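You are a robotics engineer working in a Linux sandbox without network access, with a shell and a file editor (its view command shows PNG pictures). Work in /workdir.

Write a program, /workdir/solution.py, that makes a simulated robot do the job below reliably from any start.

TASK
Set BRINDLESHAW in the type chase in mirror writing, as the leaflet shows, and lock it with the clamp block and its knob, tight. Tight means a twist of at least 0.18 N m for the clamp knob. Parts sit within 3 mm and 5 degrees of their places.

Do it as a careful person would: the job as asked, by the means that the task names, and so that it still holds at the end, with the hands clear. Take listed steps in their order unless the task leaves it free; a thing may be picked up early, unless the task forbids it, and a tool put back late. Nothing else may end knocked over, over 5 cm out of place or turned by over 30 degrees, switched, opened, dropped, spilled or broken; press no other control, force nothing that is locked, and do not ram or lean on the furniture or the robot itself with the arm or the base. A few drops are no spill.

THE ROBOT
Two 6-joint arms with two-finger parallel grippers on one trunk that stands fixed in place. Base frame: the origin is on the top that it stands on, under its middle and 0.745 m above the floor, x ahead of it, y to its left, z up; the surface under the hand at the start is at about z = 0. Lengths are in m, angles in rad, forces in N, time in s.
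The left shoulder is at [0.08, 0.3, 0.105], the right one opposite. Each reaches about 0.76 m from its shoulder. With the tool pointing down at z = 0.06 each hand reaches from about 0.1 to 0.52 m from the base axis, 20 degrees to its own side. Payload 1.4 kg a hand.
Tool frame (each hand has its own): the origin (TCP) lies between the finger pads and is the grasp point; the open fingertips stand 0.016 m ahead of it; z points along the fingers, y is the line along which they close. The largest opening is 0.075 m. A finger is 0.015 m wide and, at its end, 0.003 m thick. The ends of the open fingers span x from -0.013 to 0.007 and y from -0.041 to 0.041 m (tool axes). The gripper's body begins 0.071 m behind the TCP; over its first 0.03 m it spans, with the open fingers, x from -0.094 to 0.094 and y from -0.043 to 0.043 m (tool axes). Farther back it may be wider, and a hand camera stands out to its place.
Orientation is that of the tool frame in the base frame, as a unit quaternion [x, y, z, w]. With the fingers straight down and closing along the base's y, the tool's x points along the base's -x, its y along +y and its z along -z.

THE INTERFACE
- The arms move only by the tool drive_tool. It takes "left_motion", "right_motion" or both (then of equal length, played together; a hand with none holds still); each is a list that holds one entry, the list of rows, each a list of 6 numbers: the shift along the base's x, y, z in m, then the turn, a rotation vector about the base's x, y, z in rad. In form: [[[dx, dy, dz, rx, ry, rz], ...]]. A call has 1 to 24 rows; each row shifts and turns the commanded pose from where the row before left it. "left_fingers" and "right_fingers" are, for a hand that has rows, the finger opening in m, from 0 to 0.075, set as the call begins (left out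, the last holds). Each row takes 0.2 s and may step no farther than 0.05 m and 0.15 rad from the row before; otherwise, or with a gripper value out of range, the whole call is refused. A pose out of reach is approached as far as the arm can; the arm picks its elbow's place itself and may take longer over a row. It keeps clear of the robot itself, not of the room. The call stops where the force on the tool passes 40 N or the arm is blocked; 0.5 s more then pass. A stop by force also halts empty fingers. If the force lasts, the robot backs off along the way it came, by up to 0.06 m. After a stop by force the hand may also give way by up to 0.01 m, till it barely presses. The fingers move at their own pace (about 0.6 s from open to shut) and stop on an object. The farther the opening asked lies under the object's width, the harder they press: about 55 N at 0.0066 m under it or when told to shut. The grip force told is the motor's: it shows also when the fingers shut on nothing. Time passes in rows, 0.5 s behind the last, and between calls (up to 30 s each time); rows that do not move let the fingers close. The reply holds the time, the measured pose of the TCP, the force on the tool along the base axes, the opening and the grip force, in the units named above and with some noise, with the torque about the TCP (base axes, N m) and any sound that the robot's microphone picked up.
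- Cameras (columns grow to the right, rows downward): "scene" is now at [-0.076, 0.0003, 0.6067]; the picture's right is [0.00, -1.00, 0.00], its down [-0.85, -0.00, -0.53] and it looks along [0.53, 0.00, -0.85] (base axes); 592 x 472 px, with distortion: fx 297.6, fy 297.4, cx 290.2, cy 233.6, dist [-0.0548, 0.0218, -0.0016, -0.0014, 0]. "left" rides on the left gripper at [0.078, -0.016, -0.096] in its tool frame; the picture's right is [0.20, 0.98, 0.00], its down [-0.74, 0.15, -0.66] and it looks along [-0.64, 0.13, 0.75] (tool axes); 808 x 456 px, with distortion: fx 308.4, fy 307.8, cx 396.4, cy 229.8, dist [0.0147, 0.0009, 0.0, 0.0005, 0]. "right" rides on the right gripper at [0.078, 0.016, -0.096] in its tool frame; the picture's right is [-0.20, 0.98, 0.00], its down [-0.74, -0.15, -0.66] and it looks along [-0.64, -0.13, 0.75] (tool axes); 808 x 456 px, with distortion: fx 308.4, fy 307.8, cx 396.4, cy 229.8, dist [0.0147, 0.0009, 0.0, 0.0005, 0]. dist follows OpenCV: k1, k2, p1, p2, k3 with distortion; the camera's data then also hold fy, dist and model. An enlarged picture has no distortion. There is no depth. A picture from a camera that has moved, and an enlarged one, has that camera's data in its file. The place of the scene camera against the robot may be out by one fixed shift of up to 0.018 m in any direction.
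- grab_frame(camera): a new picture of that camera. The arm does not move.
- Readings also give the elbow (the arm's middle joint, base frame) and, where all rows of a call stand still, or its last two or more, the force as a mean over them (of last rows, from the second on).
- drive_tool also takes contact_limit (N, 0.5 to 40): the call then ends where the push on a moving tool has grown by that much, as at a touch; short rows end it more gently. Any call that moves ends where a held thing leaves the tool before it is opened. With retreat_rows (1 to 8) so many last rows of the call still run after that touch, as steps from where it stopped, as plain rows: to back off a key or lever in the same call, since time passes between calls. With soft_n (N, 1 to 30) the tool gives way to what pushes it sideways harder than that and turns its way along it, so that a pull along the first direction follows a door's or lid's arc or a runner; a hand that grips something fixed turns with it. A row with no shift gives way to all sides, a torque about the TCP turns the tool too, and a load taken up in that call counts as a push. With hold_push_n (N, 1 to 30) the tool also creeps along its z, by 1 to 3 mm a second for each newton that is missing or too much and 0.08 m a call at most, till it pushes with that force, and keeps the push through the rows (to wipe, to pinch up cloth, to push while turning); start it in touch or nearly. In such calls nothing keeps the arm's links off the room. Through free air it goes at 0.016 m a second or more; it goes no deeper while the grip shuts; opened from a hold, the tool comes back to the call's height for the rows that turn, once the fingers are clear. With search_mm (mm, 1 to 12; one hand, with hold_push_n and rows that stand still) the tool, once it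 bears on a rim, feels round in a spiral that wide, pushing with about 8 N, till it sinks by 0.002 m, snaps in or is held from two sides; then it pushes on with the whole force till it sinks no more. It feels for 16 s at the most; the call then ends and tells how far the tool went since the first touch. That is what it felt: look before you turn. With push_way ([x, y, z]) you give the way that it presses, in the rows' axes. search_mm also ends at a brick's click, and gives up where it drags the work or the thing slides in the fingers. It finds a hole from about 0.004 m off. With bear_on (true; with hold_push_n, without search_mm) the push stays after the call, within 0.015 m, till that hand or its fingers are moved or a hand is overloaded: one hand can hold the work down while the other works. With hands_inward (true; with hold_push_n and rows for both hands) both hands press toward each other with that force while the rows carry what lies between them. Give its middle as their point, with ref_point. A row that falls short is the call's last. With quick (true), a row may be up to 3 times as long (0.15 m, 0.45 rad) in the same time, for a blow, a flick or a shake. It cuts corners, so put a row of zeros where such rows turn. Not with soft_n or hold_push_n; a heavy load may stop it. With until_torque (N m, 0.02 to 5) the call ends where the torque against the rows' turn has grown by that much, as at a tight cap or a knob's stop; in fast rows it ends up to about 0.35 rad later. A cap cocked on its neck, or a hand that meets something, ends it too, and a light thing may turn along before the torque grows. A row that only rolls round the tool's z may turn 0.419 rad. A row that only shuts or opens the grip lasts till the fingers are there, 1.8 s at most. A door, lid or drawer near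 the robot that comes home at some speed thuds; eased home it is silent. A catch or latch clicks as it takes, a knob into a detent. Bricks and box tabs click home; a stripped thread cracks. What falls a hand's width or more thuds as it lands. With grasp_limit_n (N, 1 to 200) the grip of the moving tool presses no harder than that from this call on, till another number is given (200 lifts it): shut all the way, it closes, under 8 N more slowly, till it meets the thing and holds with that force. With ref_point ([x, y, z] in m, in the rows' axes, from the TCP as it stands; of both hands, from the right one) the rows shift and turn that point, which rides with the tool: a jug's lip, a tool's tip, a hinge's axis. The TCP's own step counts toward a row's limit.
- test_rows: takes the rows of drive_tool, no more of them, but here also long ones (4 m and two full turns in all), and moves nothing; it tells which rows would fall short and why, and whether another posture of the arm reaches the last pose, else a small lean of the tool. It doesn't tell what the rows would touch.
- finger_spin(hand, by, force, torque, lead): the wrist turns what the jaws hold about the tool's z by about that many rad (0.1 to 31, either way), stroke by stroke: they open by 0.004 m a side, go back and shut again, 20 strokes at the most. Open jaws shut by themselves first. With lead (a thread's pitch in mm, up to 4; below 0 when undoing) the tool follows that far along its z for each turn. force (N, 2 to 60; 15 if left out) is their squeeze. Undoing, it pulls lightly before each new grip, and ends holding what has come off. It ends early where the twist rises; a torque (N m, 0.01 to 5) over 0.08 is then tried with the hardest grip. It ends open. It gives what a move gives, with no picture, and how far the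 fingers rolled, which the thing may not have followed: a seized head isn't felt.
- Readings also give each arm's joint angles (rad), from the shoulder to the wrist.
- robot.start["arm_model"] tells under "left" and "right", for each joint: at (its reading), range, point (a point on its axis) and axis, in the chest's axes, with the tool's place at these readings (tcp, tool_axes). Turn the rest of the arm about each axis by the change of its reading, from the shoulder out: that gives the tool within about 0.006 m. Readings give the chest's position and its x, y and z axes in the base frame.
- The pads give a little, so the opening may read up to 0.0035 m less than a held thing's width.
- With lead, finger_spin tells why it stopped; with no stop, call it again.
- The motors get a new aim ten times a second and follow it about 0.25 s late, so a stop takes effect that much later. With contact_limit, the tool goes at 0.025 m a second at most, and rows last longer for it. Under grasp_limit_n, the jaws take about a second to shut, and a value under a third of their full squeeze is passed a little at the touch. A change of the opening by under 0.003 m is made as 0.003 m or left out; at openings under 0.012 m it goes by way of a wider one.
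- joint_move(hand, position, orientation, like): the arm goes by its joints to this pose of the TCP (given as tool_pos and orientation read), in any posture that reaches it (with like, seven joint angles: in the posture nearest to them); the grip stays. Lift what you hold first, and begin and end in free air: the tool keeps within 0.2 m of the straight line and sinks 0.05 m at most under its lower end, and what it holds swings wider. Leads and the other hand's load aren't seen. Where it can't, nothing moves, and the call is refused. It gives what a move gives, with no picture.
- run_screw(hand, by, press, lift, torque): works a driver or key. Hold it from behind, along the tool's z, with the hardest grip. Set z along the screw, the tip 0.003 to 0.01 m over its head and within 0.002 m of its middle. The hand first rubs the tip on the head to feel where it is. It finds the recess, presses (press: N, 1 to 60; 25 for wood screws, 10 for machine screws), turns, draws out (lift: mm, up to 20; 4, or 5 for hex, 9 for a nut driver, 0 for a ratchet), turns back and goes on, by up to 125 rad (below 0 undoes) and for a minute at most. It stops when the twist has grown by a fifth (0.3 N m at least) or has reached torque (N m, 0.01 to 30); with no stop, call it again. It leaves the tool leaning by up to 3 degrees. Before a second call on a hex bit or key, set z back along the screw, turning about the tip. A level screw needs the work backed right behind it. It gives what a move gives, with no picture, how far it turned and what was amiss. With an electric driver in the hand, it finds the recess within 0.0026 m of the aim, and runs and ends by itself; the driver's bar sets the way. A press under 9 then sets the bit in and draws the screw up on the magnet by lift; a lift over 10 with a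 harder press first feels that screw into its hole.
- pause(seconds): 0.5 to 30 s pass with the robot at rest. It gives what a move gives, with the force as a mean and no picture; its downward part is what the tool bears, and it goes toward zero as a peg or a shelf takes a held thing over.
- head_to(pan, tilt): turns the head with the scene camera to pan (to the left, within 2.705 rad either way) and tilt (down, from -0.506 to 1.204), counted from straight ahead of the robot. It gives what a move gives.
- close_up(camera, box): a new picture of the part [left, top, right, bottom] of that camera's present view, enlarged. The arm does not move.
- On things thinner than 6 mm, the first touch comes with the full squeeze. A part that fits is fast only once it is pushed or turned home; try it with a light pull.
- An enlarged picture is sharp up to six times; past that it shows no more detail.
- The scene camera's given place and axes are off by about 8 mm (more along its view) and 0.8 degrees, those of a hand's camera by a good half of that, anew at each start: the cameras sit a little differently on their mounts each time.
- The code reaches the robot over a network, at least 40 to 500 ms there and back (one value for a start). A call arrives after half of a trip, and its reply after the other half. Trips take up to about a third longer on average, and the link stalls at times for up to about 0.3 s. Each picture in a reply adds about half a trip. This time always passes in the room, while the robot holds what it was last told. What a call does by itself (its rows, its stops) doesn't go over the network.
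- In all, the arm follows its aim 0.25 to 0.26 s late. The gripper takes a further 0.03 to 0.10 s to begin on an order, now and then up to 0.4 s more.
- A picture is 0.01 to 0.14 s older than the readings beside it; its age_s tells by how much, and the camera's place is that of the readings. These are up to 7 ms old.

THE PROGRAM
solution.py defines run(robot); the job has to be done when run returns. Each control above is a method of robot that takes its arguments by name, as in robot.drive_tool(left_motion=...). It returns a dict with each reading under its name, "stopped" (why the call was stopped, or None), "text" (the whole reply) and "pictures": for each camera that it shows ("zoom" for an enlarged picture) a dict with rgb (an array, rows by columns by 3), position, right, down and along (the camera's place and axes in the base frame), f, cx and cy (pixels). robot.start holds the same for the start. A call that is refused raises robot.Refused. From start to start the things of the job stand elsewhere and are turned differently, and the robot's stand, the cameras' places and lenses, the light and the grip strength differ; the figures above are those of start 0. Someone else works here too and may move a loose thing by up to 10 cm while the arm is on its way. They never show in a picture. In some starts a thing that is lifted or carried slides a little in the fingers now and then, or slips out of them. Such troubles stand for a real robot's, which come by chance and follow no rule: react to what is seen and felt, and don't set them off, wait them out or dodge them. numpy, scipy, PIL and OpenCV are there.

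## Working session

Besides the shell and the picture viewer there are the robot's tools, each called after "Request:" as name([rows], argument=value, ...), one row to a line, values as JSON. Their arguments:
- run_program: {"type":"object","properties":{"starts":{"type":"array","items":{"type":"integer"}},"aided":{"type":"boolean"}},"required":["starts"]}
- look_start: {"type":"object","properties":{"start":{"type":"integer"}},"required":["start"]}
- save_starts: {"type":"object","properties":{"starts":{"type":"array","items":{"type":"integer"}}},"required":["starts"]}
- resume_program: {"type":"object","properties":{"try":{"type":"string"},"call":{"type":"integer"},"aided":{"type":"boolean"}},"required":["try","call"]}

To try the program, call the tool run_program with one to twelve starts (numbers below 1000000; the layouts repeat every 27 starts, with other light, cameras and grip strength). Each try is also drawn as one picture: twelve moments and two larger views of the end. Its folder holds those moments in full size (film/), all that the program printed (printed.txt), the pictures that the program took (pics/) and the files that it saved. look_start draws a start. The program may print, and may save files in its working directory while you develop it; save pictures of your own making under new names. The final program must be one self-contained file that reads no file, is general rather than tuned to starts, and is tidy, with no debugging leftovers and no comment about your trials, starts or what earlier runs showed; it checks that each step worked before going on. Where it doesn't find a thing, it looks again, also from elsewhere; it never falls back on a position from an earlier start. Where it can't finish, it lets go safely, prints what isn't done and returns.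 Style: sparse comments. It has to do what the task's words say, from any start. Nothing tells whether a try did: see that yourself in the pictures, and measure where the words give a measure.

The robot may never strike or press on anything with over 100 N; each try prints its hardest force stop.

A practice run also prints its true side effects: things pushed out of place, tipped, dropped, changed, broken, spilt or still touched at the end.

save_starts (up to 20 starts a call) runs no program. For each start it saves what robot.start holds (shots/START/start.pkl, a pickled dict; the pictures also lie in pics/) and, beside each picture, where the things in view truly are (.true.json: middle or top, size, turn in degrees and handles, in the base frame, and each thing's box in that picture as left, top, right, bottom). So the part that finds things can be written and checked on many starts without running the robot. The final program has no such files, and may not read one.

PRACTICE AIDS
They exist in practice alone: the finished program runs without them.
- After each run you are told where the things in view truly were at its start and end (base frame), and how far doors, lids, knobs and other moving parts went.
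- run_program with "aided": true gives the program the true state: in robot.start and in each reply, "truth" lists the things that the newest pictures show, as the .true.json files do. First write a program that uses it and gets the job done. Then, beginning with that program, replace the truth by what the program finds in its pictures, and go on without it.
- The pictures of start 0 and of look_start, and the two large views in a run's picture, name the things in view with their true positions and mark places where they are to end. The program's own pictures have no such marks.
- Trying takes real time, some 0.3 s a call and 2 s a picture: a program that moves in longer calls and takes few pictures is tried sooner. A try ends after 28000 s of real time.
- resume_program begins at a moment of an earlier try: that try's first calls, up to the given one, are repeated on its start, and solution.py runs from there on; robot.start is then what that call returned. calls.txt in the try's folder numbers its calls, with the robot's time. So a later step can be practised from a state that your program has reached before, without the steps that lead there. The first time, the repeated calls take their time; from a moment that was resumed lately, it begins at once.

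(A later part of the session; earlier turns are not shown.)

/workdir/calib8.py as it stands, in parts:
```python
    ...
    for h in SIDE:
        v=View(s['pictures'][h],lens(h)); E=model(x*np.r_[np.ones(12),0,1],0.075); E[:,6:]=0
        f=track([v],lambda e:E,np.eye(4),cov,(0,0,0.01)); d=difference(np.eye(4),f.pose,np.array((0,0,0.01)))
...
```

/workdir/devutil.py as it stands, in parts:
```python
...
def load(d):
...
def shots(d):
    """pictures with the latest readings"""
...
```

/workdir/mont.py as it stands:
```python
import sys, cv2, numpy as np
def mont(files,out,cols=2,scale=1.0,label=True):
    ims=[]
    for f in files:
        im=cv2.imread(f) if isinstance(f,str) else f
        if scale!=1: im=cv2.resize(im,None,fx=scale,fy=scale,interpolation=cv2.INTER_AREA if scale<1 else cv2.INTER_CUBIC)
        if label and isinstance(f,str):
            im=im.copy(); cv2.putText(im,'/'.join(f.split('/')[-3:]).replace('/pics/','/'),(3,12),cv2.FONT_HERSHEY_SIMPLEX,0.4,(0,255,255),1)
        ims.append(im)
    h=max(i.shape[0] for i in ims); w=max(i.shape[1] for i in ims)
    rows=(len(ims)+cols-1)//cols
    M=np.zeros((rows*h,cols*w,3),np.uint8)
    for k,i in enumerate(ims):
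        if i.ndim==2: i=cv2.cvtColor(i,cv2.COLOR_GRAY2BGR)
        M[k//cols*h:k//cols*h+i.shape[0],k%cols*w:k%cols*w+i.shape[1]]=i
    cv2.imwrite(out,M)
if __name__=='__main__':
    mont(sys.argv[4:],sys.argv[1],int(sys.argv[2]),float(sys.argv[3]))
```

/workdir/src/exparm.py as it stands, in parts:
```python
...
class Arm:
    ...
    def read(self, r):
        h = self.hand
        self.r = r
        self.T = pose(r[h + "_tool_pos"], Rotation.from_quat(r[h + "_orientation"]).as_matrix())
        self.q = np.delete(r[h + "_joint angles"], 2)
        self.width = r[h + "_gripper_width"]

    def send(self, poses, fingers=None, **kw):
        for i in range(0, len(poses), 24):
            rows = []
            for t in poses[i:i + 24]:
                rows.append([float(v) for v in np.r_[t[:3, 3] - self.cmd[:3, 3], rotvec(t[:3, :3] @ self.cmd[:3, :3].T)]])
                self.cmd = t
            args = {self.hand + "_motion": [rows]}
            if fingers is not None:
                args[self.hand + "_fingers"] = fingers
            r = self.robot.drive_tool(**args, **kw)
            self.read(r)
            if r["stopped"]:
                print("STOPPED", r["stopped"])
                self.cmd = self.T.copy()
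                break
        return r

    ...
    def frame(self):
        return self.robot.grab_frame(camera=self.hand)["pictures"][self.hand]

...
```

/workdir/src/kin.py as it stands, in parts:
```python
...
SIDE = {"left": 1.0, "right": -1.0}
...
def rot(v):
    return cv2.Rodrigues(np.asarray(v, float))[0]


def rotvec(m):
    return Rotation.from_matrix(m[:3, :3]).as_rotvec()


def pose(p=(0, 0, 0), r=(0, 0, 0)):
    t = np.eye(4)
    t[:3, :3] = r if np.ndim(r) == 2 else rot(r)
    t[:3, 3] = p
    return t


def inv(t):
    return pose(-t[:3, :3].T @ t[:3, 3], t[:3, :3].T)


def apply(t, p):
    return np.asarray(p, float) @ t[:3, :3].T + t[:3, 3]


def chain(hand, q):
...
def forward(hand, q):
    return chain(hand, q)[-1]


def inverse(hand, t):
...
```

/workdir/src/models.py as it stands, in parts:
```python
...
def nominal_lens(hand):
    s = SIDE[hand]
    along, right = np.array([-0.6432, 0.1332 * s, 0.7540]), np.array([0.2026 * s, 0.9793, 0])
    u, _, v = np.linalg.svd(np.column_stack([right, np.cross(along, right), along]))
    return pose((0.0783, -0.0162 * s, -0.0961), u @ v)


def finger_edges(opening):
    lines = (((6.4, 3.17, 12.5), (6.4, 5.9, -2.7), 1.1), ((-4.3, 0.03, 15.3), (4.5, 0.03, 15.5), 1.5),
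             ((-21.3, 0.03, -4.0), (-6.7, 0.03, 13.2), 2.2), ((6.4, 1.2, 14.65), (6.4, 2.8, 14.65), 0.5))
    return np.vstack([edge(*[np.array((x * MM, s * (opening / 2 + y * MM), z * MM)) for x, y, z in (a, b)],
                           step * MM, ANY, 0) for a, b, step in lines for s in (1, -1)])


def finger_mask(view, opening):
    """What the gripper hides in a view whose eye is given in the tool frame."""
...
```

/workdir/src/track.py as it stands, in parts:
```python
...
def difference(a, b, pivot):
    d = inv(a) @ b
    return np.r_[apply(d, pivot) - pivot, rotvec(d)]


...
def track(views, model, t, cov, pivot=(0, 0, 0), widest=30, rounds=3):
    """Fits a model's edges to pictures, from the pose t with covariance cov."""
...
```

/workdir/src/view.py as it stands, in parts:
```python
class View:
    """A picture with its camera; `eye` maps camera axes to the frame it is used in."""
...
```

View /workdir/v/a.png

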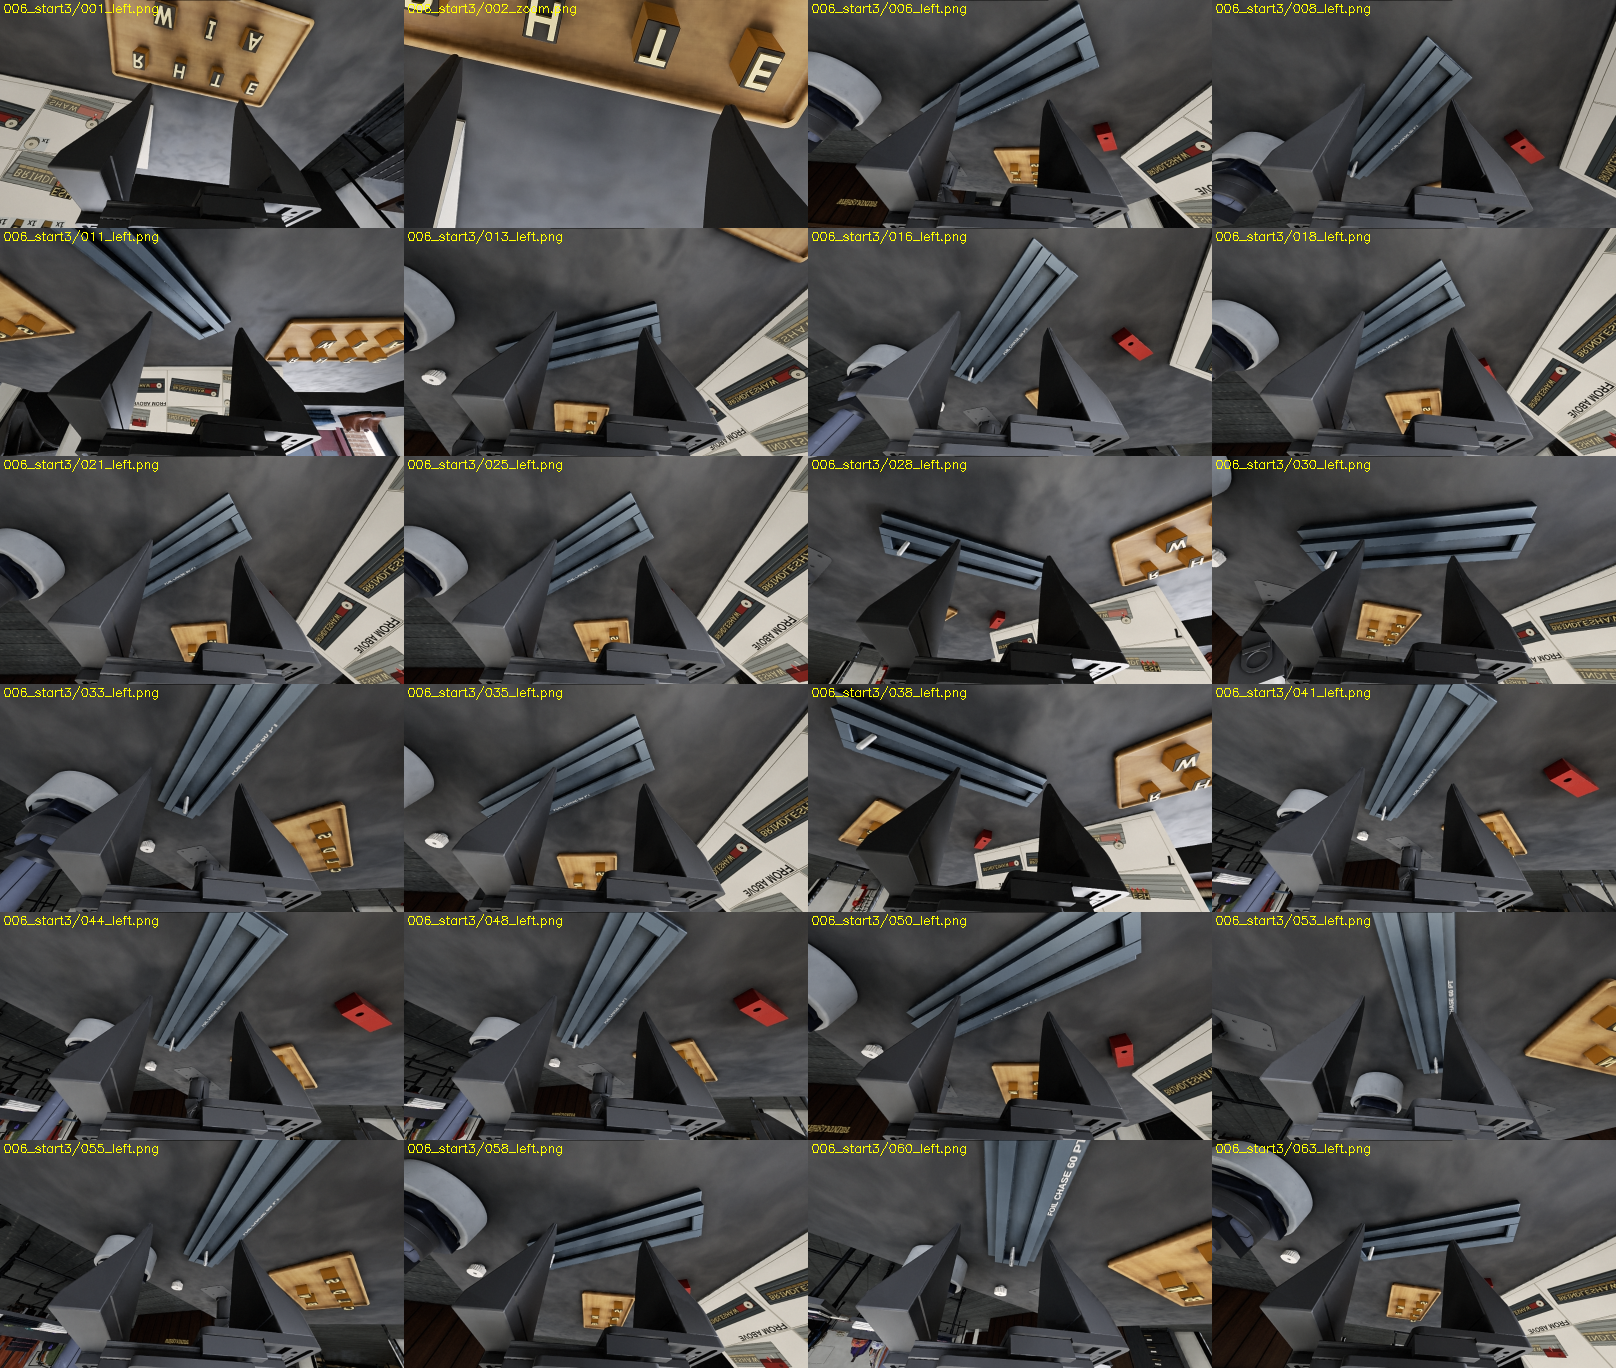

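```bash
cd /workdir && cat > an1.py <<'EOF'
exec(open('calib0.py').read())
import time
def toolpose(r,h): return pose(r[h+"_tool_pos"], Rotation.from_quat(r[h+"_orientation"]).as_matrix())
out={}
for run in ['runs/006_start3','runs/006_start17','runs/006_start8']:
    S=shots(run)
    for hand in SIDE:
        P=[p for p in S if p['cam']==hand]
        lens_rep=[inv(toolpose(p['read'],hand))@View(p).eye for p in P[:8]]
        d=np.array([difference(nominal_lens(hand),l,np.zeros(3)) for l in lens_rep])
        print(run,hand,'reported lens vs nominal',d.mean(0)*[1e3,1e3,1e3,57.3,57.3,57.3],d.std(0)*[1e3,1e3,1e3,57.3,57.3,57.3])
        z=[p for p in P if p['kind']=='zoom'][0]
        L0=lens_rep[0]
        cov=np.diag([0.004]*3+[0.012]*3)**2
        f=track([View(z,L0)],lambda e:finger_edges(0.075),np.eye(4),cov,pivot=L0[:3,3],widest=60)
        L=inv(f.pose)@L0
        print('   finger',round(f.support,2),difference(L0,L,np.zeros(3))*[1e3,1e3,1e3,57.3,57.3,57.3], difference(nominal_lens(hand),L,np.zeros(3))*[1e3,1e3,1e3,57.3,57.3,57.3])
        rows=[]
        for p in P:
            if p['note'] and p['note']['tag'] in('chase','back') and p['kind']!='zoom':
                c=p['truth']['type chase']; C=pose((*c['centre'][:2],0),(0,0,math.radians(c['yaw'])))
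                T=View(p).eye@inv(L0)
                v=View(p,L); v.hidden=finger_mask(v,0.075); v.eye=T@L
                t0=time.time()
                cov=np.diag([0.008]*3+[0.035]*3)**2
                piv=apply(inv(C),T[:3,3])
                fit=track([v],chase_edges,C,cov,pivot=piv,widest=50)
                Ttrue=C@inv(fit.pose)@T
                sd=np.sqrt(np.diag(np.linalg.inv(fit.info+np.linalg.inv(cov))))
                rows.append(dict(q=inverse(hand,T),T=T,Ttrue=Ttrue,fit=fit,piv=piv,C=C,tag=p['note']['tag'],file=p['file'],n=p['n']))
                if run.endswith('t3'): print(p['n'],p['note']['tag'],round(fit.support,2),fit.count,np.round(np.r_[Ttrue[:3,3]-T[:3,3],rotvec(Ttrue[:3,:3]@T[:3,:3].T)]*[1e3,1e3,1e3,57.3,57.3,57.3],1),np.round(sd*[1e3,1e3,1e3,57.3,57.3,57.3],1),np.round(inverse(hand,T),2))
        out[run,hand]=dict(rows=rows,L=L,L0=L0)
pickle.dump({k:dict(v,rows=[dict(r,fit=tuple(r['fit'])) for r in v['rows']]) for k,v in out.items()},open('an1.pkl','wb'))
EOF
OMP_NUM_THREADS=1 python3 an1.py
```

```text
runs/006_start3 left reported lens vs nominal [ 0.0923  0.6382  0.4343  0.0618 -0.1068  0.048 ] [0.7803 0.1797 0.1376 0.0518 0.0601 0.0196]
   finger 0.88 [ 1.7401  0.6649  1.3615 -0.5841  0.3234 -0.372 ] [ 1.196   1.3722  1.6753 -0.4784  0.2216 -0.3478]
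5 chase 0.8 368 [ 3.  14.1 -4.8  3.2  1.3  1.5] [0.4 0.3 0.7 0.4 0.3 0.2] [ 0.96  0.2   1.73  1.08  1.39 -0.88]
7 chase 0.73 342 [ 2.6 12.  -2.5  3.1  0.5  1.9] [0.5 0.5 0.8 0.5 0.5 0.2] [ 1.01  0.33  1.62  1.22  1.64 -1.11]
9 chase 0.81 330 [ 2.3 11.2 -5.8  2.3  1.6  1.1] [1.7 0.3 0.9 0.4 0.4 0.3] [1.   0.07 1.85 0.99 1.78 0.71]
11 chase 0.75 289 [ 3.2 10.8 -2.5  2.6  1.1  1.2] [1.3 0.5 1.2 0.4 0.5 0.3] [ 1.    0.22  1.68  1.27  1.59 -0.51]
13 chase 0.77 545 [ 3.  12.5 -2.5  3.2  0.5  1.7] [0.5 0.8 0.9 0.5 0.3 0.1] [ 1.05  0.27  1.56  1.31  1.59 -1.15]
15 chase 0.74 320 [ 1.4 10.3 -1.7  3.1  1.1  1.3] [1.1 0.7 1.1 0.6 0.6 0.3] [ 0.98  0.33  1.48  1.34  1.59 -0.85]
18 back 0.74 315 [ 1.5 10.8 -2.   3.3  1.   1.4] [1.1 0.7 1.1 0.6 0.6 0.3] [ 0.98  0.35  1.47  1.36  1.6  -0.84]
21 back 0.75 307 [ 2.7 11.2 -1.8  3.1  1.   1.7] [1.1 0.7 1.1 0.6 0.6 0.3] [ 0.96  0.33  1.49  1.34  1.58 -0.85]
23 chase 0.78 416 [ 2.  11.3 -3.2  3.4  1.4  1.8] [1.3 0.6 0.8 0.4 0.3 0.3] [ 1.05 -0.02  1.88  1.14  1.6   0.2 ]
25 chase 0.82 465 [ 4.4 14.2 -4.7  3.5  1.2  1.5] [0.8 0.2 0.2 0.2 0.3 0.2] [ 1.1   0.19  1.79  0.97  1.52 -0.24]
27 chase 0.81 377 [ 5.9 15.3 -5.1  3.8 -0.2  1.7] [1.1 0.3 0.5 0.3 0.3 0.1] [ 1.26  0.3   1.64  1.13  1.47 -1.03]
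29 chase 0.79 322 [ 2.2 10.5 -2.1  2.9  1.1  1.2] [0.4 0.5 0.7 0.4 0.3 0.1] [ 0.96  0.4   1.48  1.28  1.58 -0.73]
31 chase 0.78 524 [ 0.3 10.1 -3.2  3.   1.5  1.3] [0.9 0.4 0.4 0.3 0.2 0.2] [0.95 0.07 1.82 1.09 1.6  0.19]
33 chase 0.76 533 [ 1.4 12.7 -3.2  3.3  1.   1.2] [0.2 0.5 0.6 0.4 0.2 0.1] [ 0.92  0.24  1.64  1.22  1.33 -1.41]
36 back 0.76 538 [ 1.2 12.8 -3.3  3.4  1.1  1.2] [0.2 0.5 0.6 0.4 0.2 0.1] [ 0.92  0.26  1.63  1.22  1.33 -1.41]
39 back 0.77 537 [ 2.6 13.5 -3.5  3.3  1.2  1.5] [0.2 0.5 0.6 0.4 0.2 0.1] [ 0.91  0.24  1.64  1.21  1.31 -1.43]
41 chase 0.85 361 [ 4.7 15.  -4.5  3.3  1.2  1.3] [0.4 0.2 0.3 0.3 0.2 0.1] [ 1.08  0.32  1.64  1.06  1.46 -0.69]
43 chase 0.77 371 [ 4.4 14.1 -4.9  3.9  0.2  1.6] [2.3 0.5 0.4 0.4 0.4 0.1] [ 1.14  0.2   1.77  1.16  1.58 -1.85]
45 chase 0.79 415 [ 1.8 13.2 -5.3  3.6  0.4  1.2] [1.8 0.4 0.8 0.4 0.4 0.2] [ 1.07  0.14  1.76  1.19  1.29 -1.34]
47 chase 0.8 381 [ 3.5 12.3 -8.2  2.7  0.5  1.2] [1.3 0.6 1.5 0.4 0.4 0.4] [ 1.06  0.08  1.81  1.11  1.48 -0.51]
49 chase 0.83 341 [ 6.9 15.9 -5.   4.   0.2  1.6] [1.2 0.3 0.3 0.3 0.3 0.1] [ 1.17  0.31  1.67  1.15  1.26 -1.53]
51 chase 0.71 420 [  0.6   7.  -15.3   1.5   0.1   0.8] [1.9 0.6 0.7 0.4 0.4 0.5] [ 1.13 -0.04  1.88  1.1   1.49 -0.34]
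54 back 0.8 402 [ 3.1 13.1 -4.2  3.8  1.3  1.1] [2.  0.6 0.7 0.4 0.5 0.5] [ 1.13 -0.04  1.88  1.1   1.51 -0.32]
57 back 0.81 405 [ 3.8 13.7 -4.2  3.7  1.4  1.3] [1.9 0.6 0.7 0.4 0.5 0.5] [ 1.12 -0.06  1.9   1.08  1.49 -0.34]
59 chase 0.77 497 [ 4.5 13.3 -5.9  3.5  0.4  1.7] [0.9 0.3 0.3 0.2 0.3 0.3] [ 1.23  0.21  1.77  1.05  1.52 -0.37]
61 chase 0.8 372 [ 2.7 11.6 -2.9  3.1  0.8  1.4] [0.9 0.5 1.1 0.5 0.5 0.3] [ 1.06  0.29  1.59  1.26  1.56 -0.74]
63 chase 0.81 287 [ 4.4 12.4 -5.6  4.1  1.   1.8] [2.  0.6 0.7 0.3 0.4 0.5] [ 1.2  -0.13  2.04  0.97  1.56 -0.03]
65 chase 0.82 351 [ 2.4  9.8 -2.5  2.9  1.5  1.3] [0.8 0.4 0.6 0.4 0.3 0.2] [1.   0.3  1.6  1.19 1.6  0.6 ]
67 chase 0.83 374 [ 4.6 12.4 -3.8  3.8  0.9  1.9] [0.6 0.3 0.4 0.3 0.2 0.2] [1.14 0.2  1.78 1.06 1.6  0.23]
69 chase 0.81 336 [ 2.6 11.9 -6.   3.   2.   0.7] [1.1 0.6 1.1 0.4 0.4 0.3] [ 0.93 -0.04  1.93  1.01  1.4  -0.61]
72 back 0.8 333 [ 2.5 12.1 -5.6  3.   2.   0.8] [1.1 0.6 1.1 0.4 0.4 0.4] [ 0.93 -0.04  1.94  1.01  1.39 -0.62]
75 back 0.82 340 [ 3.8 12.7 -6.   2.8  2.1  0.9] [1.1 0.6 1.1 0.4 0.4 0.3] [ 0.92 -0.06  1.95  1.    1.38 -0.63]
runs/006_start3 right reported lens vs nominal [-0.0876 -1.3727 -0.0842  0.0478 -0.0943  0.079 ] [0.1506 0.1327 0.1406 0.0552 0.0443 0.0742]
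   finger 0.89 [-0.3678  5.7185 -1.8389 -0.746   0.0697  0.4297] [-0.3409  4.405  -1.7714 -0.6494 -0.0762  0.4276]
82 chase 0.74 399 [  0.3 -10.6  -4.   -2.7  -0.5  -0.9] [1.2 0.7 0.8 0.3 0.3 0.3] [ 0.89  0.01  1.85  1.25  1.25 -1.41]
84 chase 0.74 441 [ 7.2 -7.4 -6.  -2.4  1.5  0.2] [0.5 0.3 0.8 0.3 0.3 0.2] [ 0.96  0.14  1.79  1.02  1.49 -0.34]
86 chase 0.75 310 [  2.7 -10.8  -5.5  -1.9  -0.2  -0.6] [0.9 0.5 1.1 0.4 0.4 0.3] [ 1.08  0.08  1.85  1.17  1.51 -0.79]
88 chase 0.76 352 [ 0.  -7.3 -1.4 -3.  -0.1 -0. ] [1.8 0.7 0.7 0.4 0.4 0.4] [ 0.77  0.19  1.6   1.32  1.33 -1.46]
90 chase 0.73 337 [  5.1 -11.6  -6.   -2.3   0.1  -0.3] [0.2 0.3 0.6 0.3 0.2 0.1] [ 1.19 -0.04  2.05  0.96  1.48 -0.42]
92 chase 0.75 356 [ 2.6 -8.6 -1.8 -2.9  0.2  0.2] [2.2 0.8 0.8 0.5 0.5 0.2] [ 1.07  0.39  1.39  1.33  1.55 -0.25]
95 back 0.76 365 [ 2.8 -9.3 -2.2 -3.   0.2  0.1] [2.1 0.8 0.8 0.5 0.5 0.2] [ 1.07  0.41  1.37  1.35  1.57 -0.24]
98 back 0.76 369 [ 4.2 -9.7 -2.1 -2.8  0.3 -0.1] [2.1 0.8 0.8 0.5 0.5 0.2] [ 1.06  0.39  1.38  1.33  1.56 -0.26]
100 chase 0.78 512 [ 2.2 -7.5 -1.6 -2.5 -0.  -0. ] [1.  0.5 0.5 0.3 0.3 0.2] [ 0.99  0.49  1.29  1.38  1.6  -0.91]
102 chase 0.83 365 [ 5.7 -9.8 -4.1 -2.8  0.5 -0.1] [0.8 0.3 0.7 0.4 0.4 0.2] [ 1.02  0.63  1.18  1.3   1.54 -0.81]
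104 chase 0.72 366 [ 0.4 -8.8 -5.2 -2.8  0.4 -0.2] [0.4 0.5 0.9 0.4 0.2 0.2] [ 0.89 -0.06  2.07  0.9   1.39 -0.66]
107 chase 0.74 302 [ 3.9 -9.6 -2.  -2.6  0.6 -0.2] [1.8 0.8 0.6 0.5 0.6 0.1] [ 1.01  0.57  1.13  1.41  1.56 -0.09]
109 chase 0.77 375 [ 3.2 -5.6 -9.6 -1.6  1.3  0.1] [0.8 0.5 0.6 0.3 0.3 0.3] [ 0.94  0.51  1.37  1.18  1.39 -1.07]
111 chase 0.73 395 [  2.7 -10.6  -4.6  -2.6  -0.5  -0.6] [0.4 0.6 0.9 0.4 0.2 0.2] [ 1.1  -0.07  2.1   1.06  1.47 -1.  ]
114 back 0.73 393 [  1.9 -10.1  -4.9  -2.7  -0.6  -0.4] [0.4 0.6 0.9 0.4 0.2 0.2] [ 1.1  -0.07  2.09  1.07  1.47 -0.99]
117 back 0.73 363 [  2.9 -10.1  -4.7  -2.5  -0.5  -0.6] [0.4 0.6 0.9 0.4 0.2 0.2] [ 1.1  -0.09  2.11  1.05  1.47 -1.01]
119 chase 0.76 380 [  1.9 -10.   -6.6  -2.1  -0.2  -0.3] [0.4 0.5 0.9 0.4 0.2 0.2] [ 1.08 -0.07  1.99  1.08  1.45 -0.73]
121 chase 0.73 362 [ 4.4 -6.1 -4.2 -2.5  0.9  0.6] [1.8 0.6 1.1 0.4 0.5 0.4] [ 0.94  0.28  1.5   1.36  1.5  -1.66]
123 chase 0.82 408 [ 6.2 -9.1 -3.8 -2.8  0.1  0. ] [1.3 0.7 0.7 0.4 0.4 0.2] [ 1.12  0.35  1.44  1.36  1.63 -1.53]
125 chase 0.74 299 [ 2.1 -9.2 -4.2 -2.  -0.2 -0.1] [1.3 0.5 1.3 0.4 0.5 0.3] [ 1.07  0.2   1.73  1.26  1.61 -0.82]
127 chase 0.68 442 [ 5.  -5.4 -7.9 -2.   1.7  0.3] [1.2 0.5 1.2 0.4 0.4 0.3] [ 0.85  0.08  1.75  1.09  1.46 -0.48]
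129 chase 0.79 333 [ 5.  -9.3 -4.3 -2.8  0.9  0. ] [1.7 0.4 0.8 0.4 0.5 0.3] [ 1.    0.36  1.5   1.13  1.5  -0.44]
132 back 0.78 327 [ 3.5 -8.5 -4.4 -3.   0.8  0.3] [1.6 0.4 0.8 0.4 0.5 0.2] [ 1.01  0.39  1.47  1.15  1.51 -0.43]
135 back 0.8 335 [ 5.1 -9.2 -4.1 -2.8  0.9  0.1] [1.6 0.4 0.8 0.4 0.5 0.3] [ 1.    0.37  1.5   1.13  1.5  -0.44]
137 chase 0.77 377 [-1.5 -9.1 -6.8 -2.  -0.3 -0.6] [1.1 0.8 1.4 0.4 0.4 0.3] [ 0.92 -0.1   1.9   1.22  1.39 -0.97]
139 chase 0.75 431 [-1.  -9.4 -4.2 -2.5 -0.6 -0.7] [1.3 0.8 1.  0.4 0.4 0.4] [ 0.9  -0.02  1.88  1.23  1.3  -1.38]
141 chase 0.8 294 [ 5.2 -2.2 -9.7 -1.8  2.2  0.6] [2.2 0.6 1.4 0.5 0.4 0.4] [ 0.81  0.21  1.73  0.91  1.38 -0.56]
143 chase 0.75 332 [ 8.1 -7.  -6.5 -2.   0.6 -0.1] [1.2 0.3 0.5 0.3 0.4 0.3] [ 1.12  0.22  1.81  1.12  1.6  -1.2 ]
145 chase 0.69 441 [ 2.9 -8.2 -3.8 -2.2  0.6  0. ] [0.8 0.2 0.3 0.3 0.3 0.2] [ 0.96  0.43  1.49  1.19  1.56 -0.62]
147 chase 0.73 427 [-0.7 -8.4 -4.3 -2.6  0.4 -0.3] [0.7 0.6 1.  0.4 0.2 0.2] [ 0.81 -0.01  1.91  1.05  1.38 -0.75]
150 back 0.73 425 [-0.7 -8.3 -4.  -2.7  0.4 -0.3] [0.7 0.6 1.  0.4 0.2 0.2] [ 0.8  -0.02  1.91  1.05  1.38 -0.76]
153 back 0.73 430 [-0.1 -9.1 -4.1 -2.6  0.4 -0.5] [0.7 0.6 1.  0.4 0.2 0.2] [ 0.79 -0.04  1.93  1.04  1.36 -0.77]
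runs/006_start17 left reported lens vs nominal [-0.552   0.3337  0.2944  0.0418  0.0332 -0.0831] [0.4443 0.6143 0.494  0.0443 0.038  0.021 ]
   finger 0.83 [-0.4042 -2.2394 -2.7602 -0.3879 -0.006  -0.4194] [-1.3276 -2.6983 -3.124  -0.3933  0.0239 -0.5242]
runs/006_start17 right reported lens vs nominal [-0.2767  0.0105 -0.1723  0.0353  0.07   -0.042 ] [0.3416 0.2058 0.1877 0.0211 0.0382 0.0353]
   finger 0.89 [-3.5561  2.1599 -1.85   -0.6412 -0.3522  0.3538] [-4.0612  2.3982 -1.8383 -0.6321 -0.2932  0.3112]
runs/006_start8 left reported lens vs nominal [-0.0134  0.4371  0.4004  0.0445  0.0668 -0.0864] [0.6118 0.2949 0.379  0.0641 0.0781 0.0693]
   finger 0.91 [-3.6778 -7.3776 -6.502  -0.3599  0.0482 -0.1681] [-4.2173 -6.8671 -6.0366 -0.3236  0.1215 -0.2451]
runs/006_start8 right reported lens vs nominal [-0.218   0.1886  0.0254 -0.0041  0.0853 -0.0756] [0.1606 0.2102 0.1603 0.0379 0.0403 0.0689]
   finger 0.88 [  0.3564  -1.3044 -11.7651  -0.361   -0.3686  -0.2836] [  0.3051  -0.8545 -11.6853  -0.3313  -0.3271  -0.2881]
```

```bash
cd /workdir && cat > an2.py <<'EOF'
exec(open('calib0.py').read())
D=pickle.load(open('an1.pkl','rb'))
U=np.array([1e3,1e3,1e3,57.3,57.3,57.3])
def torques(hand,q):
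    F=chain(hand,q); s=SIDE[hand]
    masses=[(1,(0,0,0.13),1.3),(2,(-0.04,0,0.12),0.9),(3,(0,0,0.05),0.45),(4,(0,0,0.02),0.4),(5,(0.044,0,0.05),0.6)]
    ax=[(0,0,-s),(0,1,0),(0,1,0),(0,1,0),(-s,0,0),(0,0,-s)]
    tau=np.zeros(6)
    for j in range(6):
        a=F[j][:3,:3]@np.array(ax[j],float)
        for k,p,m in masses:
            if k>=j: tau[j]+=a@np.cross(apply(F[k],p)-F[j][:3,3],(0,0,-9.81*m))
    return tau
for key,v in D.items():
    rows=v['rows']; hand=key[1]
    for r in rows: r['tau']=torques(hand,r['q'])
    def res(x,mode,full=False):
        out=[];raw=[]
        dC=x[:3]
        for r in rows:
            q=r['q']+x[3:9]
            if mode>=1: q=q+np.r_[0,x[9:14]]*r['tau']
            T=forward(hand,q)
            if mode>=2: T=T@pose(x[14:17],x[17:20])
            C=r['C']@pose((dC[0],dC[1],0),(0,0,dC[2]))
            pred=r['T']@inv(T)@C
            d=difference(r['fit'][0],pred,r['piv'])
            w,V=np.linalg.eigh(r['fit'][1]); 
            cov=np.linalg.inv(r['fit'][1]+1e-3*np.eye(6))+np.diag([0.0005]*3+[0.002]*3)**2
            out.append(np.linalg.solve(np.linalg.cholesky(cov),d)); raw.append(d)
        if full: return np.array(out),np.array(raw)
        return np.r_[np.concatenate(out),x[:3]/[0.0004,0.0004,0.005],x[3:9]/0.05,x[9:14]/np.array([0.01,0.01,0.03,0.03,0.03]),x[14:17]/0.002,x[17:20]/0.01]
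    print(key,'tau mean',np.mean([r['tau'] for r in rows],0),'sd',np.std([r['tau'] for r in rows],0))
    for mode in (0,1,2):
        s=least_squares(res,np.zeros(20),args=(mode,),loss='soft_l1',x_scale=0.01)
        o,raw=res(s.x,mode,True)
        print('  mode',mode,'cost',round(s.cost),'off deg',np.round(s.x[3:9]*57.3,2),'k',np.round(s.x[9:14]*57.3,2),'lens',np.round(s.x[14:20]*U,2),'mad',np.round(1.48*np.median(abs(raw),0)*U,2))
EOF
OMP_NUM_THREADS=1 python3 an2.py
```

```text
('runs/006_start3', 'left') tau mean [ 0.      5.9378  4.646  -0.0392 -0.1023 -0.0004] sd [0.     1.0632 0.1069 0.1073 0.0971 0.0017]
  mode 0 cost 170 off deg [-1.11  0.32  0.77  2.19  0.85  1.7 ] k [0. 0. 0. 0. 0.] lens [0. 0. 0. 0. 0. 0.] mad [1.17 0.67 0.76 0.34 0.37 0.34]
  mode 1 cost 156 off deg [-1.08  1.73  1.85  2.44  0.79  1.57] k [-0.12 -0.42  1.24 -1.03  0.32] lens [0. 0. 0. 0. 0. 0.] mad [1.13 0.52 0.86 0.38 0.33 0.31]
  mode 2 cost 142 off deg [-1.28  1.21  1.47  1.55  0.67  1.41] k [-0.08 -0.16  0.87  0.48  0.31] lens [ 0.25 -0.53 -2.58  0.1   0.52 -0.02] mad [1.16 0.51 0.9  0.32 0.27 0.35]
('runs/006_start3', 'right') tau mean [ 0.      6.065   4.6327 -0.0451 -0.1298 -0.0006] sd [0.     1.6108 0.1118 0.1075 0.063  0.0015]
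  mode 0 cost 168 off deg [-0.48 -0.15  1.3   0.95  1.15  0.22] k [0. 0. 0. 0. 0.] lens [0. 0. 0. 0. 0. 0.] mad [1.54 1.67 1.61 0.54 0.63 0.34]
  mode 1 cost 164 off deg [-0.45 -0.29  2.5   0.97  0.97  0.04] k [ 0.01 -0.24  0.18 -1.42 -0.28] lens [0. 0. 0. 0. 0. 0.] mad [1.59 1.65 1.57 0.53 0.58 0.35]
  mode 2 cost 150 off deg [-0.82 -0.64  2.25  1.18  0.68  0.13] k [ 0.02 -0.26  0.9   0.04 -0.24] lens [-0.25 -0.46  2.68  0.04  0.74  0.03] mad [1.39 1.36 1.46 0.5  0.42 0.36]
('runs/006_start17', 'left') tau mean [ 0.      6.7717  4.6335 -0.0565 -0.0867  0.0001] sd [0.     1.1565 0.1105 0.111  0.0957 0.0019]
  mode 0 cost 123 off deg [-1.1   0.9   0.24  2.19  2.11  2.81] k [0. 0. 0. 0. 0.] lens [0. 0. 0. 0. 0. 0.] mad [1.29 1.   1.15 0.43 0.46 0.22]
  mode 1 cost 117 off deg [-1.09  1.19 -1.22  2.24  2.11  2.71] k [-0.02  0.27  0.44  0.14  0.09] lens [0. 0. 0. 0. 0. 0.] mad [1.23 0.97 1.04 0.42 0.37 0.23]
  mode 2 cost 113 off deg [-1.14  0.83 -1.08  2.35  1.93  2.68] k [0.01 0.23 0.86 0.52 0.11] lens [ 0.36  0.23  0.97 -0.14  0.24 -0.09] mad [1.39 0.99 1.08 0.52 0.26 0.2 ]
('runs/006_start17', 'right') tau mean [ 0.      5.5945  4.6321 -0.0456 -0.1221  0.    ] sd [0.     1.1854 0.1239 0.1287 0.0804 0.0015]
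  mode 0 cost 791 off deg [-1.48  4.86 -3.35  5.17  0.13 -1.63] k [0. 0. 0. 0. 0.] lens [0. 0. 0. 0. 0. 0.] mad [11.84  1.37  3.54  0.75  0.65  0.28]
  mode 1 cost 738 off deg [-1.73  8.14 -5.03  5.65 -0.28 -2.14] k [-0.43  0.11  1.31 -2.    0.04] lens [0. 0. 0. 0. 0. 0.] mad [11.27  0.83  2.37  0.88  0.57  0.25]
  mode 2 cost 714 off deg [-1.09  9.04 -3.94  5.14  0.41 -1.35] k [-0.5   0.04 -0.46 -5.6   0.12] lens [-1.14  0.72 -4.27 -0.56 -1.64 -0.09] mad [10.97  1.39  2.81  1.32  1.03  0.23]
('runs/006_start8', 'left') tau mean [ 0.      6.5654  4.6622 -0.0202 -0.1241 -0.0004] sd [0.     1.1498 0.0938 0.0916 0.0806 0.0022]
  mode 0 cost 124 off deg [ 0.45  0.52  0.3   1.44  3.21 -4.75] k [0. 0. 0. 0. 0.] lens [0. 0. 0. 0. 0. 0.] mad [1.27 0.66 0.85 0.36 0.33 0.27]
  mode 1 cost 122 off deg [ 0.51  0.16  0.43  1.38  3.28 -4.69] k [0.03 0.02 0.18 0.77 0.01] lens [0. 0. 0. 0. 0. 0.] mad [1.09 0.72 0.83 0.4  0.31 0.27]
  mode 2 cost 114 off deg [ 0.48 -0.15  0.32  1.53  2.94 -4.6 ] k [0.07 0.04 0.63 0.32 0.09] lens [ 0.07  0.29  0.06 -0.28  0.3   0.08] mad [1.02 0.54 0.86 0.5  0.25 0.24]
('runs/006_start8', 'right') tau mean [ 0.      5.2314  4.6211 -0.0599 -0.1704 -0.0001] sd [0.     1.4099 0.1019 0.0966 0.0971 0.0013]
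  mode 0 cost 110 off deg [-0.98  0.53  0.04  1.57  1.6   2.45] k [0. 0. 0. 0. 0.] lens [0. 0. 0. 0. 0. 0.] mad [2.16 1.24 1.15 0.39 0.53 0.21]
  mode 1 cost 109 off deg [-0.99  0.37  0.78  1.57  1.61  2.46] k [ 0.02 -0.14  0.34  0.09 -0.08] lens [0. 0. 0. 0. 0. 0.] mad [2.15 1.2  1.27 0.38 0.55 0.21]
  mode 2 cost 98 off deg [-1.09  0.23  1.16  1.65  1.38  2.38] k [ 0.02 -0.2   0.89  0.42 -0.11] lens [ 0.32 -0.49 -0.37  0.21  0.32  0.11] mad [1.95 1.3  1.27 0.38 0.42 0.23]
```

```bash
cd /workdir && cat > an3.py <<'EOF'
exec(open('calib0.py').read())
D=pickle.load(open('an1.pkl','rb'))
U=np.array([1e3,1e3,1e3,57.3,57.3,57.3])
for r in D['runs/006_start17','right']['rows']:
    T,Ttrue=r['T'],r['Ttrue']
    print(r['n'],r['tag'],round(r['fit'][2],2),r['fit'][3],np.round(np.r_[Ttrue[:3,3]-T[:3,3],rotvec(Ttrue[:3,:3]@T[:3,:3].T)]*U,1),np.round(r['q'],2),r['C'][:2,3])
EOF
OMP_NUM_THREADS=1 python3 an3.py; python3 mont.py v/a.png 4 0.5 $(ls runs/006_start17/pics/*right.png | sed -n 3,14p)
```

```text
83 chase 0.59 486 [ 0.4  3.3 -8.2 -6.   3.3  0.5] [ 1.1   0.06  1.89  1.    1.54 -0.19] [ 0.216 -0.021]
85 chase 0.76 414 [  6.2 -20.4  -4.4  -4.4   4.    0.5] [ 0.91  0.05  1.88  1.17  1.52 -0.97] [ 0.216 -0.021]
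87 chase 0.66 553 [ 0.1 -2.  -5.  -6.4  4.1  1.1] [ 0.8   0.11  1.69  1.3   1.33 -1.43] [ 0.216 -0.021]
89 chase 0.78 382 [  5.  -20.4  -7.3  -4.2   4.    0.4] [ 0.84 -0.16  2.15  1.01  1.41 -0.77] [ 0.216 -0.021]
92 chase 0.66 373 [ -0.2  -0.8 -11.8  -5.4   5.   -0.2] [ 1.01  0.38  1.51  1.32  1.36 -1.89] [ 0.216 -0.021]
94 chase 0.58 541 [ 6.4 -5.3 -3.9 -6.2  3.   0.3] [ 1.2   0.18  1.68  1.28  1.56 -0.11] [ 0.216 -0.021]
97 back 0.57 541 [ 4.4 -1.8 -3.1 -6.2  3.2  0.7] [ 1.21  0.18  1.68  1.27  1.57 -0.1 ] [ 0.216 -0.021]
100 back 0.56 534 [ 2.1  8.4 -1.7 -6.   3.7  0.5] [ 1.2   0.16  1.7   1.26  1.56 -0.11] [ 0.216 -0.021]
102 chase 0.69 350 [ 5.3 -2.9 -3.6 -6.4  3.1  0.4] [ 1.18  0.42  1.4   1.35  1.6  -0.72] [ 0.216 -0.021]
104 chase 0.78 335 [ 15.1 -26.3  -5.9  -7.2   2.2   0.2] [ 1.28  0.41  1.54  1.16  1.55 -0.55] [ 0.216 -0.021]
106 chase 0.62 420 [  2.1 -14.6  -7.7  -5.5   4.    0.4] [ 0.85  0.01  2.    0.91  1.38 -0.69] [ 0.216 -0.021]
108 chase 0.8 342 [ 12.2 -25.8  -7.7  -6.7   2.8   0.4] [ 1.18  0.24  1.73  1.02  1.41 -0.83] [ 0.216 -0.021]
110 chase 0.8 346 [  4.3 -16.6  -7.4  -4.    5.6   0.4] [ 0.76  0.1   1.93  1.09  1.45 -1.33] [ 0.216 -0.021]
112 chase 0.79 465 [  4.8 -20.4  -6.8  -4.1   4.2   0.4] [ 0.8  -0.11  2.02  1.12  1.42 -1.  ] [ 0.216 -0.021]
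115 back 0.78 454 [  3.2 -19.3  -6.   -4.2   4.1   0.6] [ 0.81 -0.11  2.02  1.14  1.42 -0.99] [ 0.216 -0.021]
118 back 0.79 481 [  4.4 -19.8  -6.3  -3.9   4.2   0.4] [ 0.8  -0.12  2.04  1.12  1.41 -1.  ] [ 0.216 -0.021]
120 chase 0.65 519 [ 1.3 -3.4 -6.3 -4.3  3.8 -0.2] [ 0.96  0.22  1.59  1.33  1.5  -1.63] [ 0.216 -0.021]
122 chase 0.72 328 [ 2.3  1.8 -8.2 -5.5  3.9  0.1] [ 1.06  0.32  1.45  1.33  1.36 -1.42] [ 0.216 -0.021]
125 chase 0.69 330 [ 0.9 -8.5 -7.  -5.5  3.6  0.1] [ 0.87 -0.05  2.08  0.94  1.55 -0.09] [ 0.216 -0.021]
127 chase 0.67 374 [ 6.  -7.2 -7.2 -5.2  3.2 -0.1] [ 1.16  0.14  1.7   1.3   1.63 -1.47] [ 0.216 -0.021]
129 chase 0.8 494 [  6.6 -19.8  -0.6  -4.1   4.7   0.6] [0.84 0.16 1.8  1.19 1.57 0.14] [ 0.216 -0.021]
131 chase 0.66 424 [  4.8 -10.5  -3.1  -5.1   3.8   0.1] [ 0.98  0.23  1.68  1.26  1.6  -0.88] [ 0.216 -0.021]
134 back 0.77 403 [  9.1 -21.2  -3.4  -5.1   4.2   0.4] [ 0.99  0.24  1.67  1.27  1.62 -0.89] [ 0.216 -0.021]
137 back 0.67 427 [  5.  -10.6  -2.8  -5.3   3.8   0.1] [ 0.98  0.23  1.68  1.26  1.6  -0.9 ] [ 0.216 -0.021]
139 chase 0.62 496 [ 2.4 -3.7 -8.4 -6.1  3.6  0.6] [ 1.09 -0.01  1.84  1.07  1.52 -0.23] [ 0.216 -0.021]
141 chase 0.74 387 [  4.2 -16.4 -14.   -6.3   5.    0.7] [ 1.05  0.41  1.47  1.31  1.4  -1.82] [ 0.216 -0.021]
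143 chase 0.69 428 [ 4.5 -1.  -7.  -6.7  3.   0.4] [ 1.23  0.14  1.79  1.07  1.53 -0.22] [ 0.216 -0.021]
145 chase 0.72 561 [  0.9 -11.2  -4.5  -4.1   4.4   0.6] [ 0.68 -0.12  1.91  1.27  1.37 -1.22] [ 0.216 -0.021]
147 chase 0.8 520 [  2.3 -13.9  -4.7  -2.9   4.9   0.3] [ 0.62 -0.02  1.88  1.31  1.29 -1.67] [ 0.216 -0.021]
149 chase 0.72 311 [  3.4  -3.8 -11.3  -6.4   3.    0.6] [ 1.14  0.12  1.84  0.85  1.49 -0.23] [ 0.216 -0.021]
152 back 0.73 313 [  2.4  -3.7 -11.7  -6.4   3.    1. ] [ 1.15  0.14  1.83  0.86  1.5  -0.22] [ 0.216 -0.021]
155 back 0.77 322 [ 10.6 -24.7 -11.3  -6.7   3.    0.4] [ 1.14  0.12  1.85  0.84  1.49 -0.23] [ 0.216 -0.021]
```

View /workdir/v/a.png

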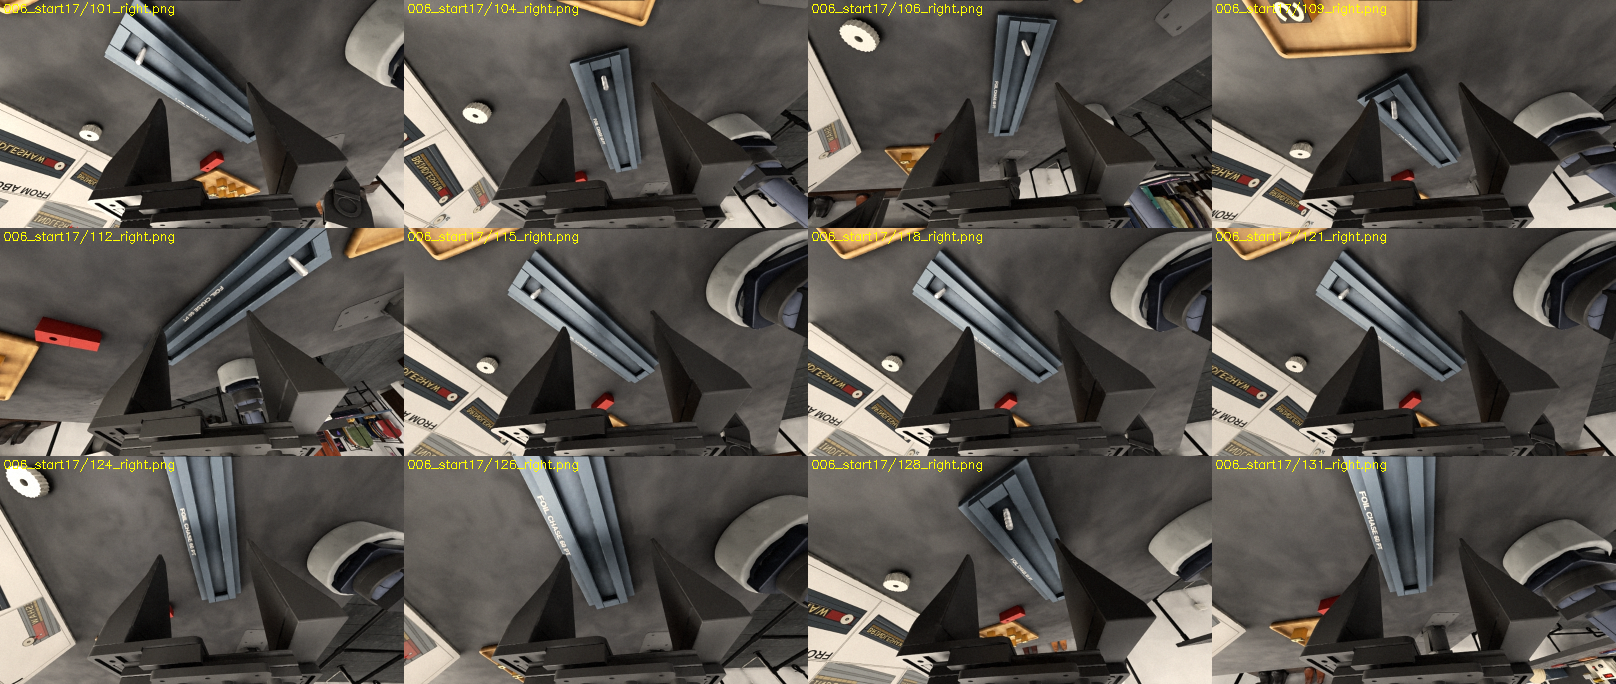

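```bash
cd /workdir && cat > an4.py <<'EOF'
exec(open('calib0.py').read())
def toolpose(r,h): return pose(r[h+"_tool_pos"], Rotation.from_quat(r[h+"_orientation"]).as_matrix())
import matplotlib; matplotlib.use('Agg'); import matplotlib.pyplot as plt
fig,ax=plt.subplots(6,6,figsize=(20,13))
col=0
for run in ['runs/006_start3','runs/006_start17','runs/006_start8']:
    L=load(run)
    for hand in SIDE:
        cmd=toolpose(L[0][3],hand); rows=[]; qprev=inverse(hand,cmd); lastr=None
        for n,name,args,r in L:
            if name=='drive_tool' and hand+'_motion' in args:
                for row in args[hand+'_motion'][0]:
                    cmd=pose(cmd[:3,3]+row[:3],rot(row[3:])@cmd[:3,:3])
                qc=inverse(hand,cmd); q=inverse(hand,toolpose(r,hand))
                rows.append([qc-qprev,q-qc,q-qc,qc]); qprev=q
            if name=='grab_frame' and args['camera']==hand and rows:
                q=inverse(hand,View(r['pictures'][hand]).eye@inv(nominal_lens(hand))); rows[-1][2]=q-qc
        R=np.array(rows)
        for j in range(6):
            ax[j,col].plot(R[:,0,j],R[:,1,j],'.'); ax[j,col].plot(R[:,0,j],R[:,2,j],'x',ms=3); ax[j,col].set_xlim(-0.4,0.4); ax[j,col].set_ylim(-0.03,0.03); ax[j,col].grid()
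        col+=1
plt.tight_layout(); plt.savefig('v/a.png',dpi=80)
EOF
OMP_NUM_THREADS=1 python3 an4.py
```

```text
Traceback (most recent call last):
  File "/workdir/an4.py", line 3, in <module>
    import matplotlib; matplotlib.use('Agg'); import matplotlib.pyplot as plt
    ^^^^^^^^^^^^^^^^^
ModuleNotFoundError: No module named 'matplotlib'
```

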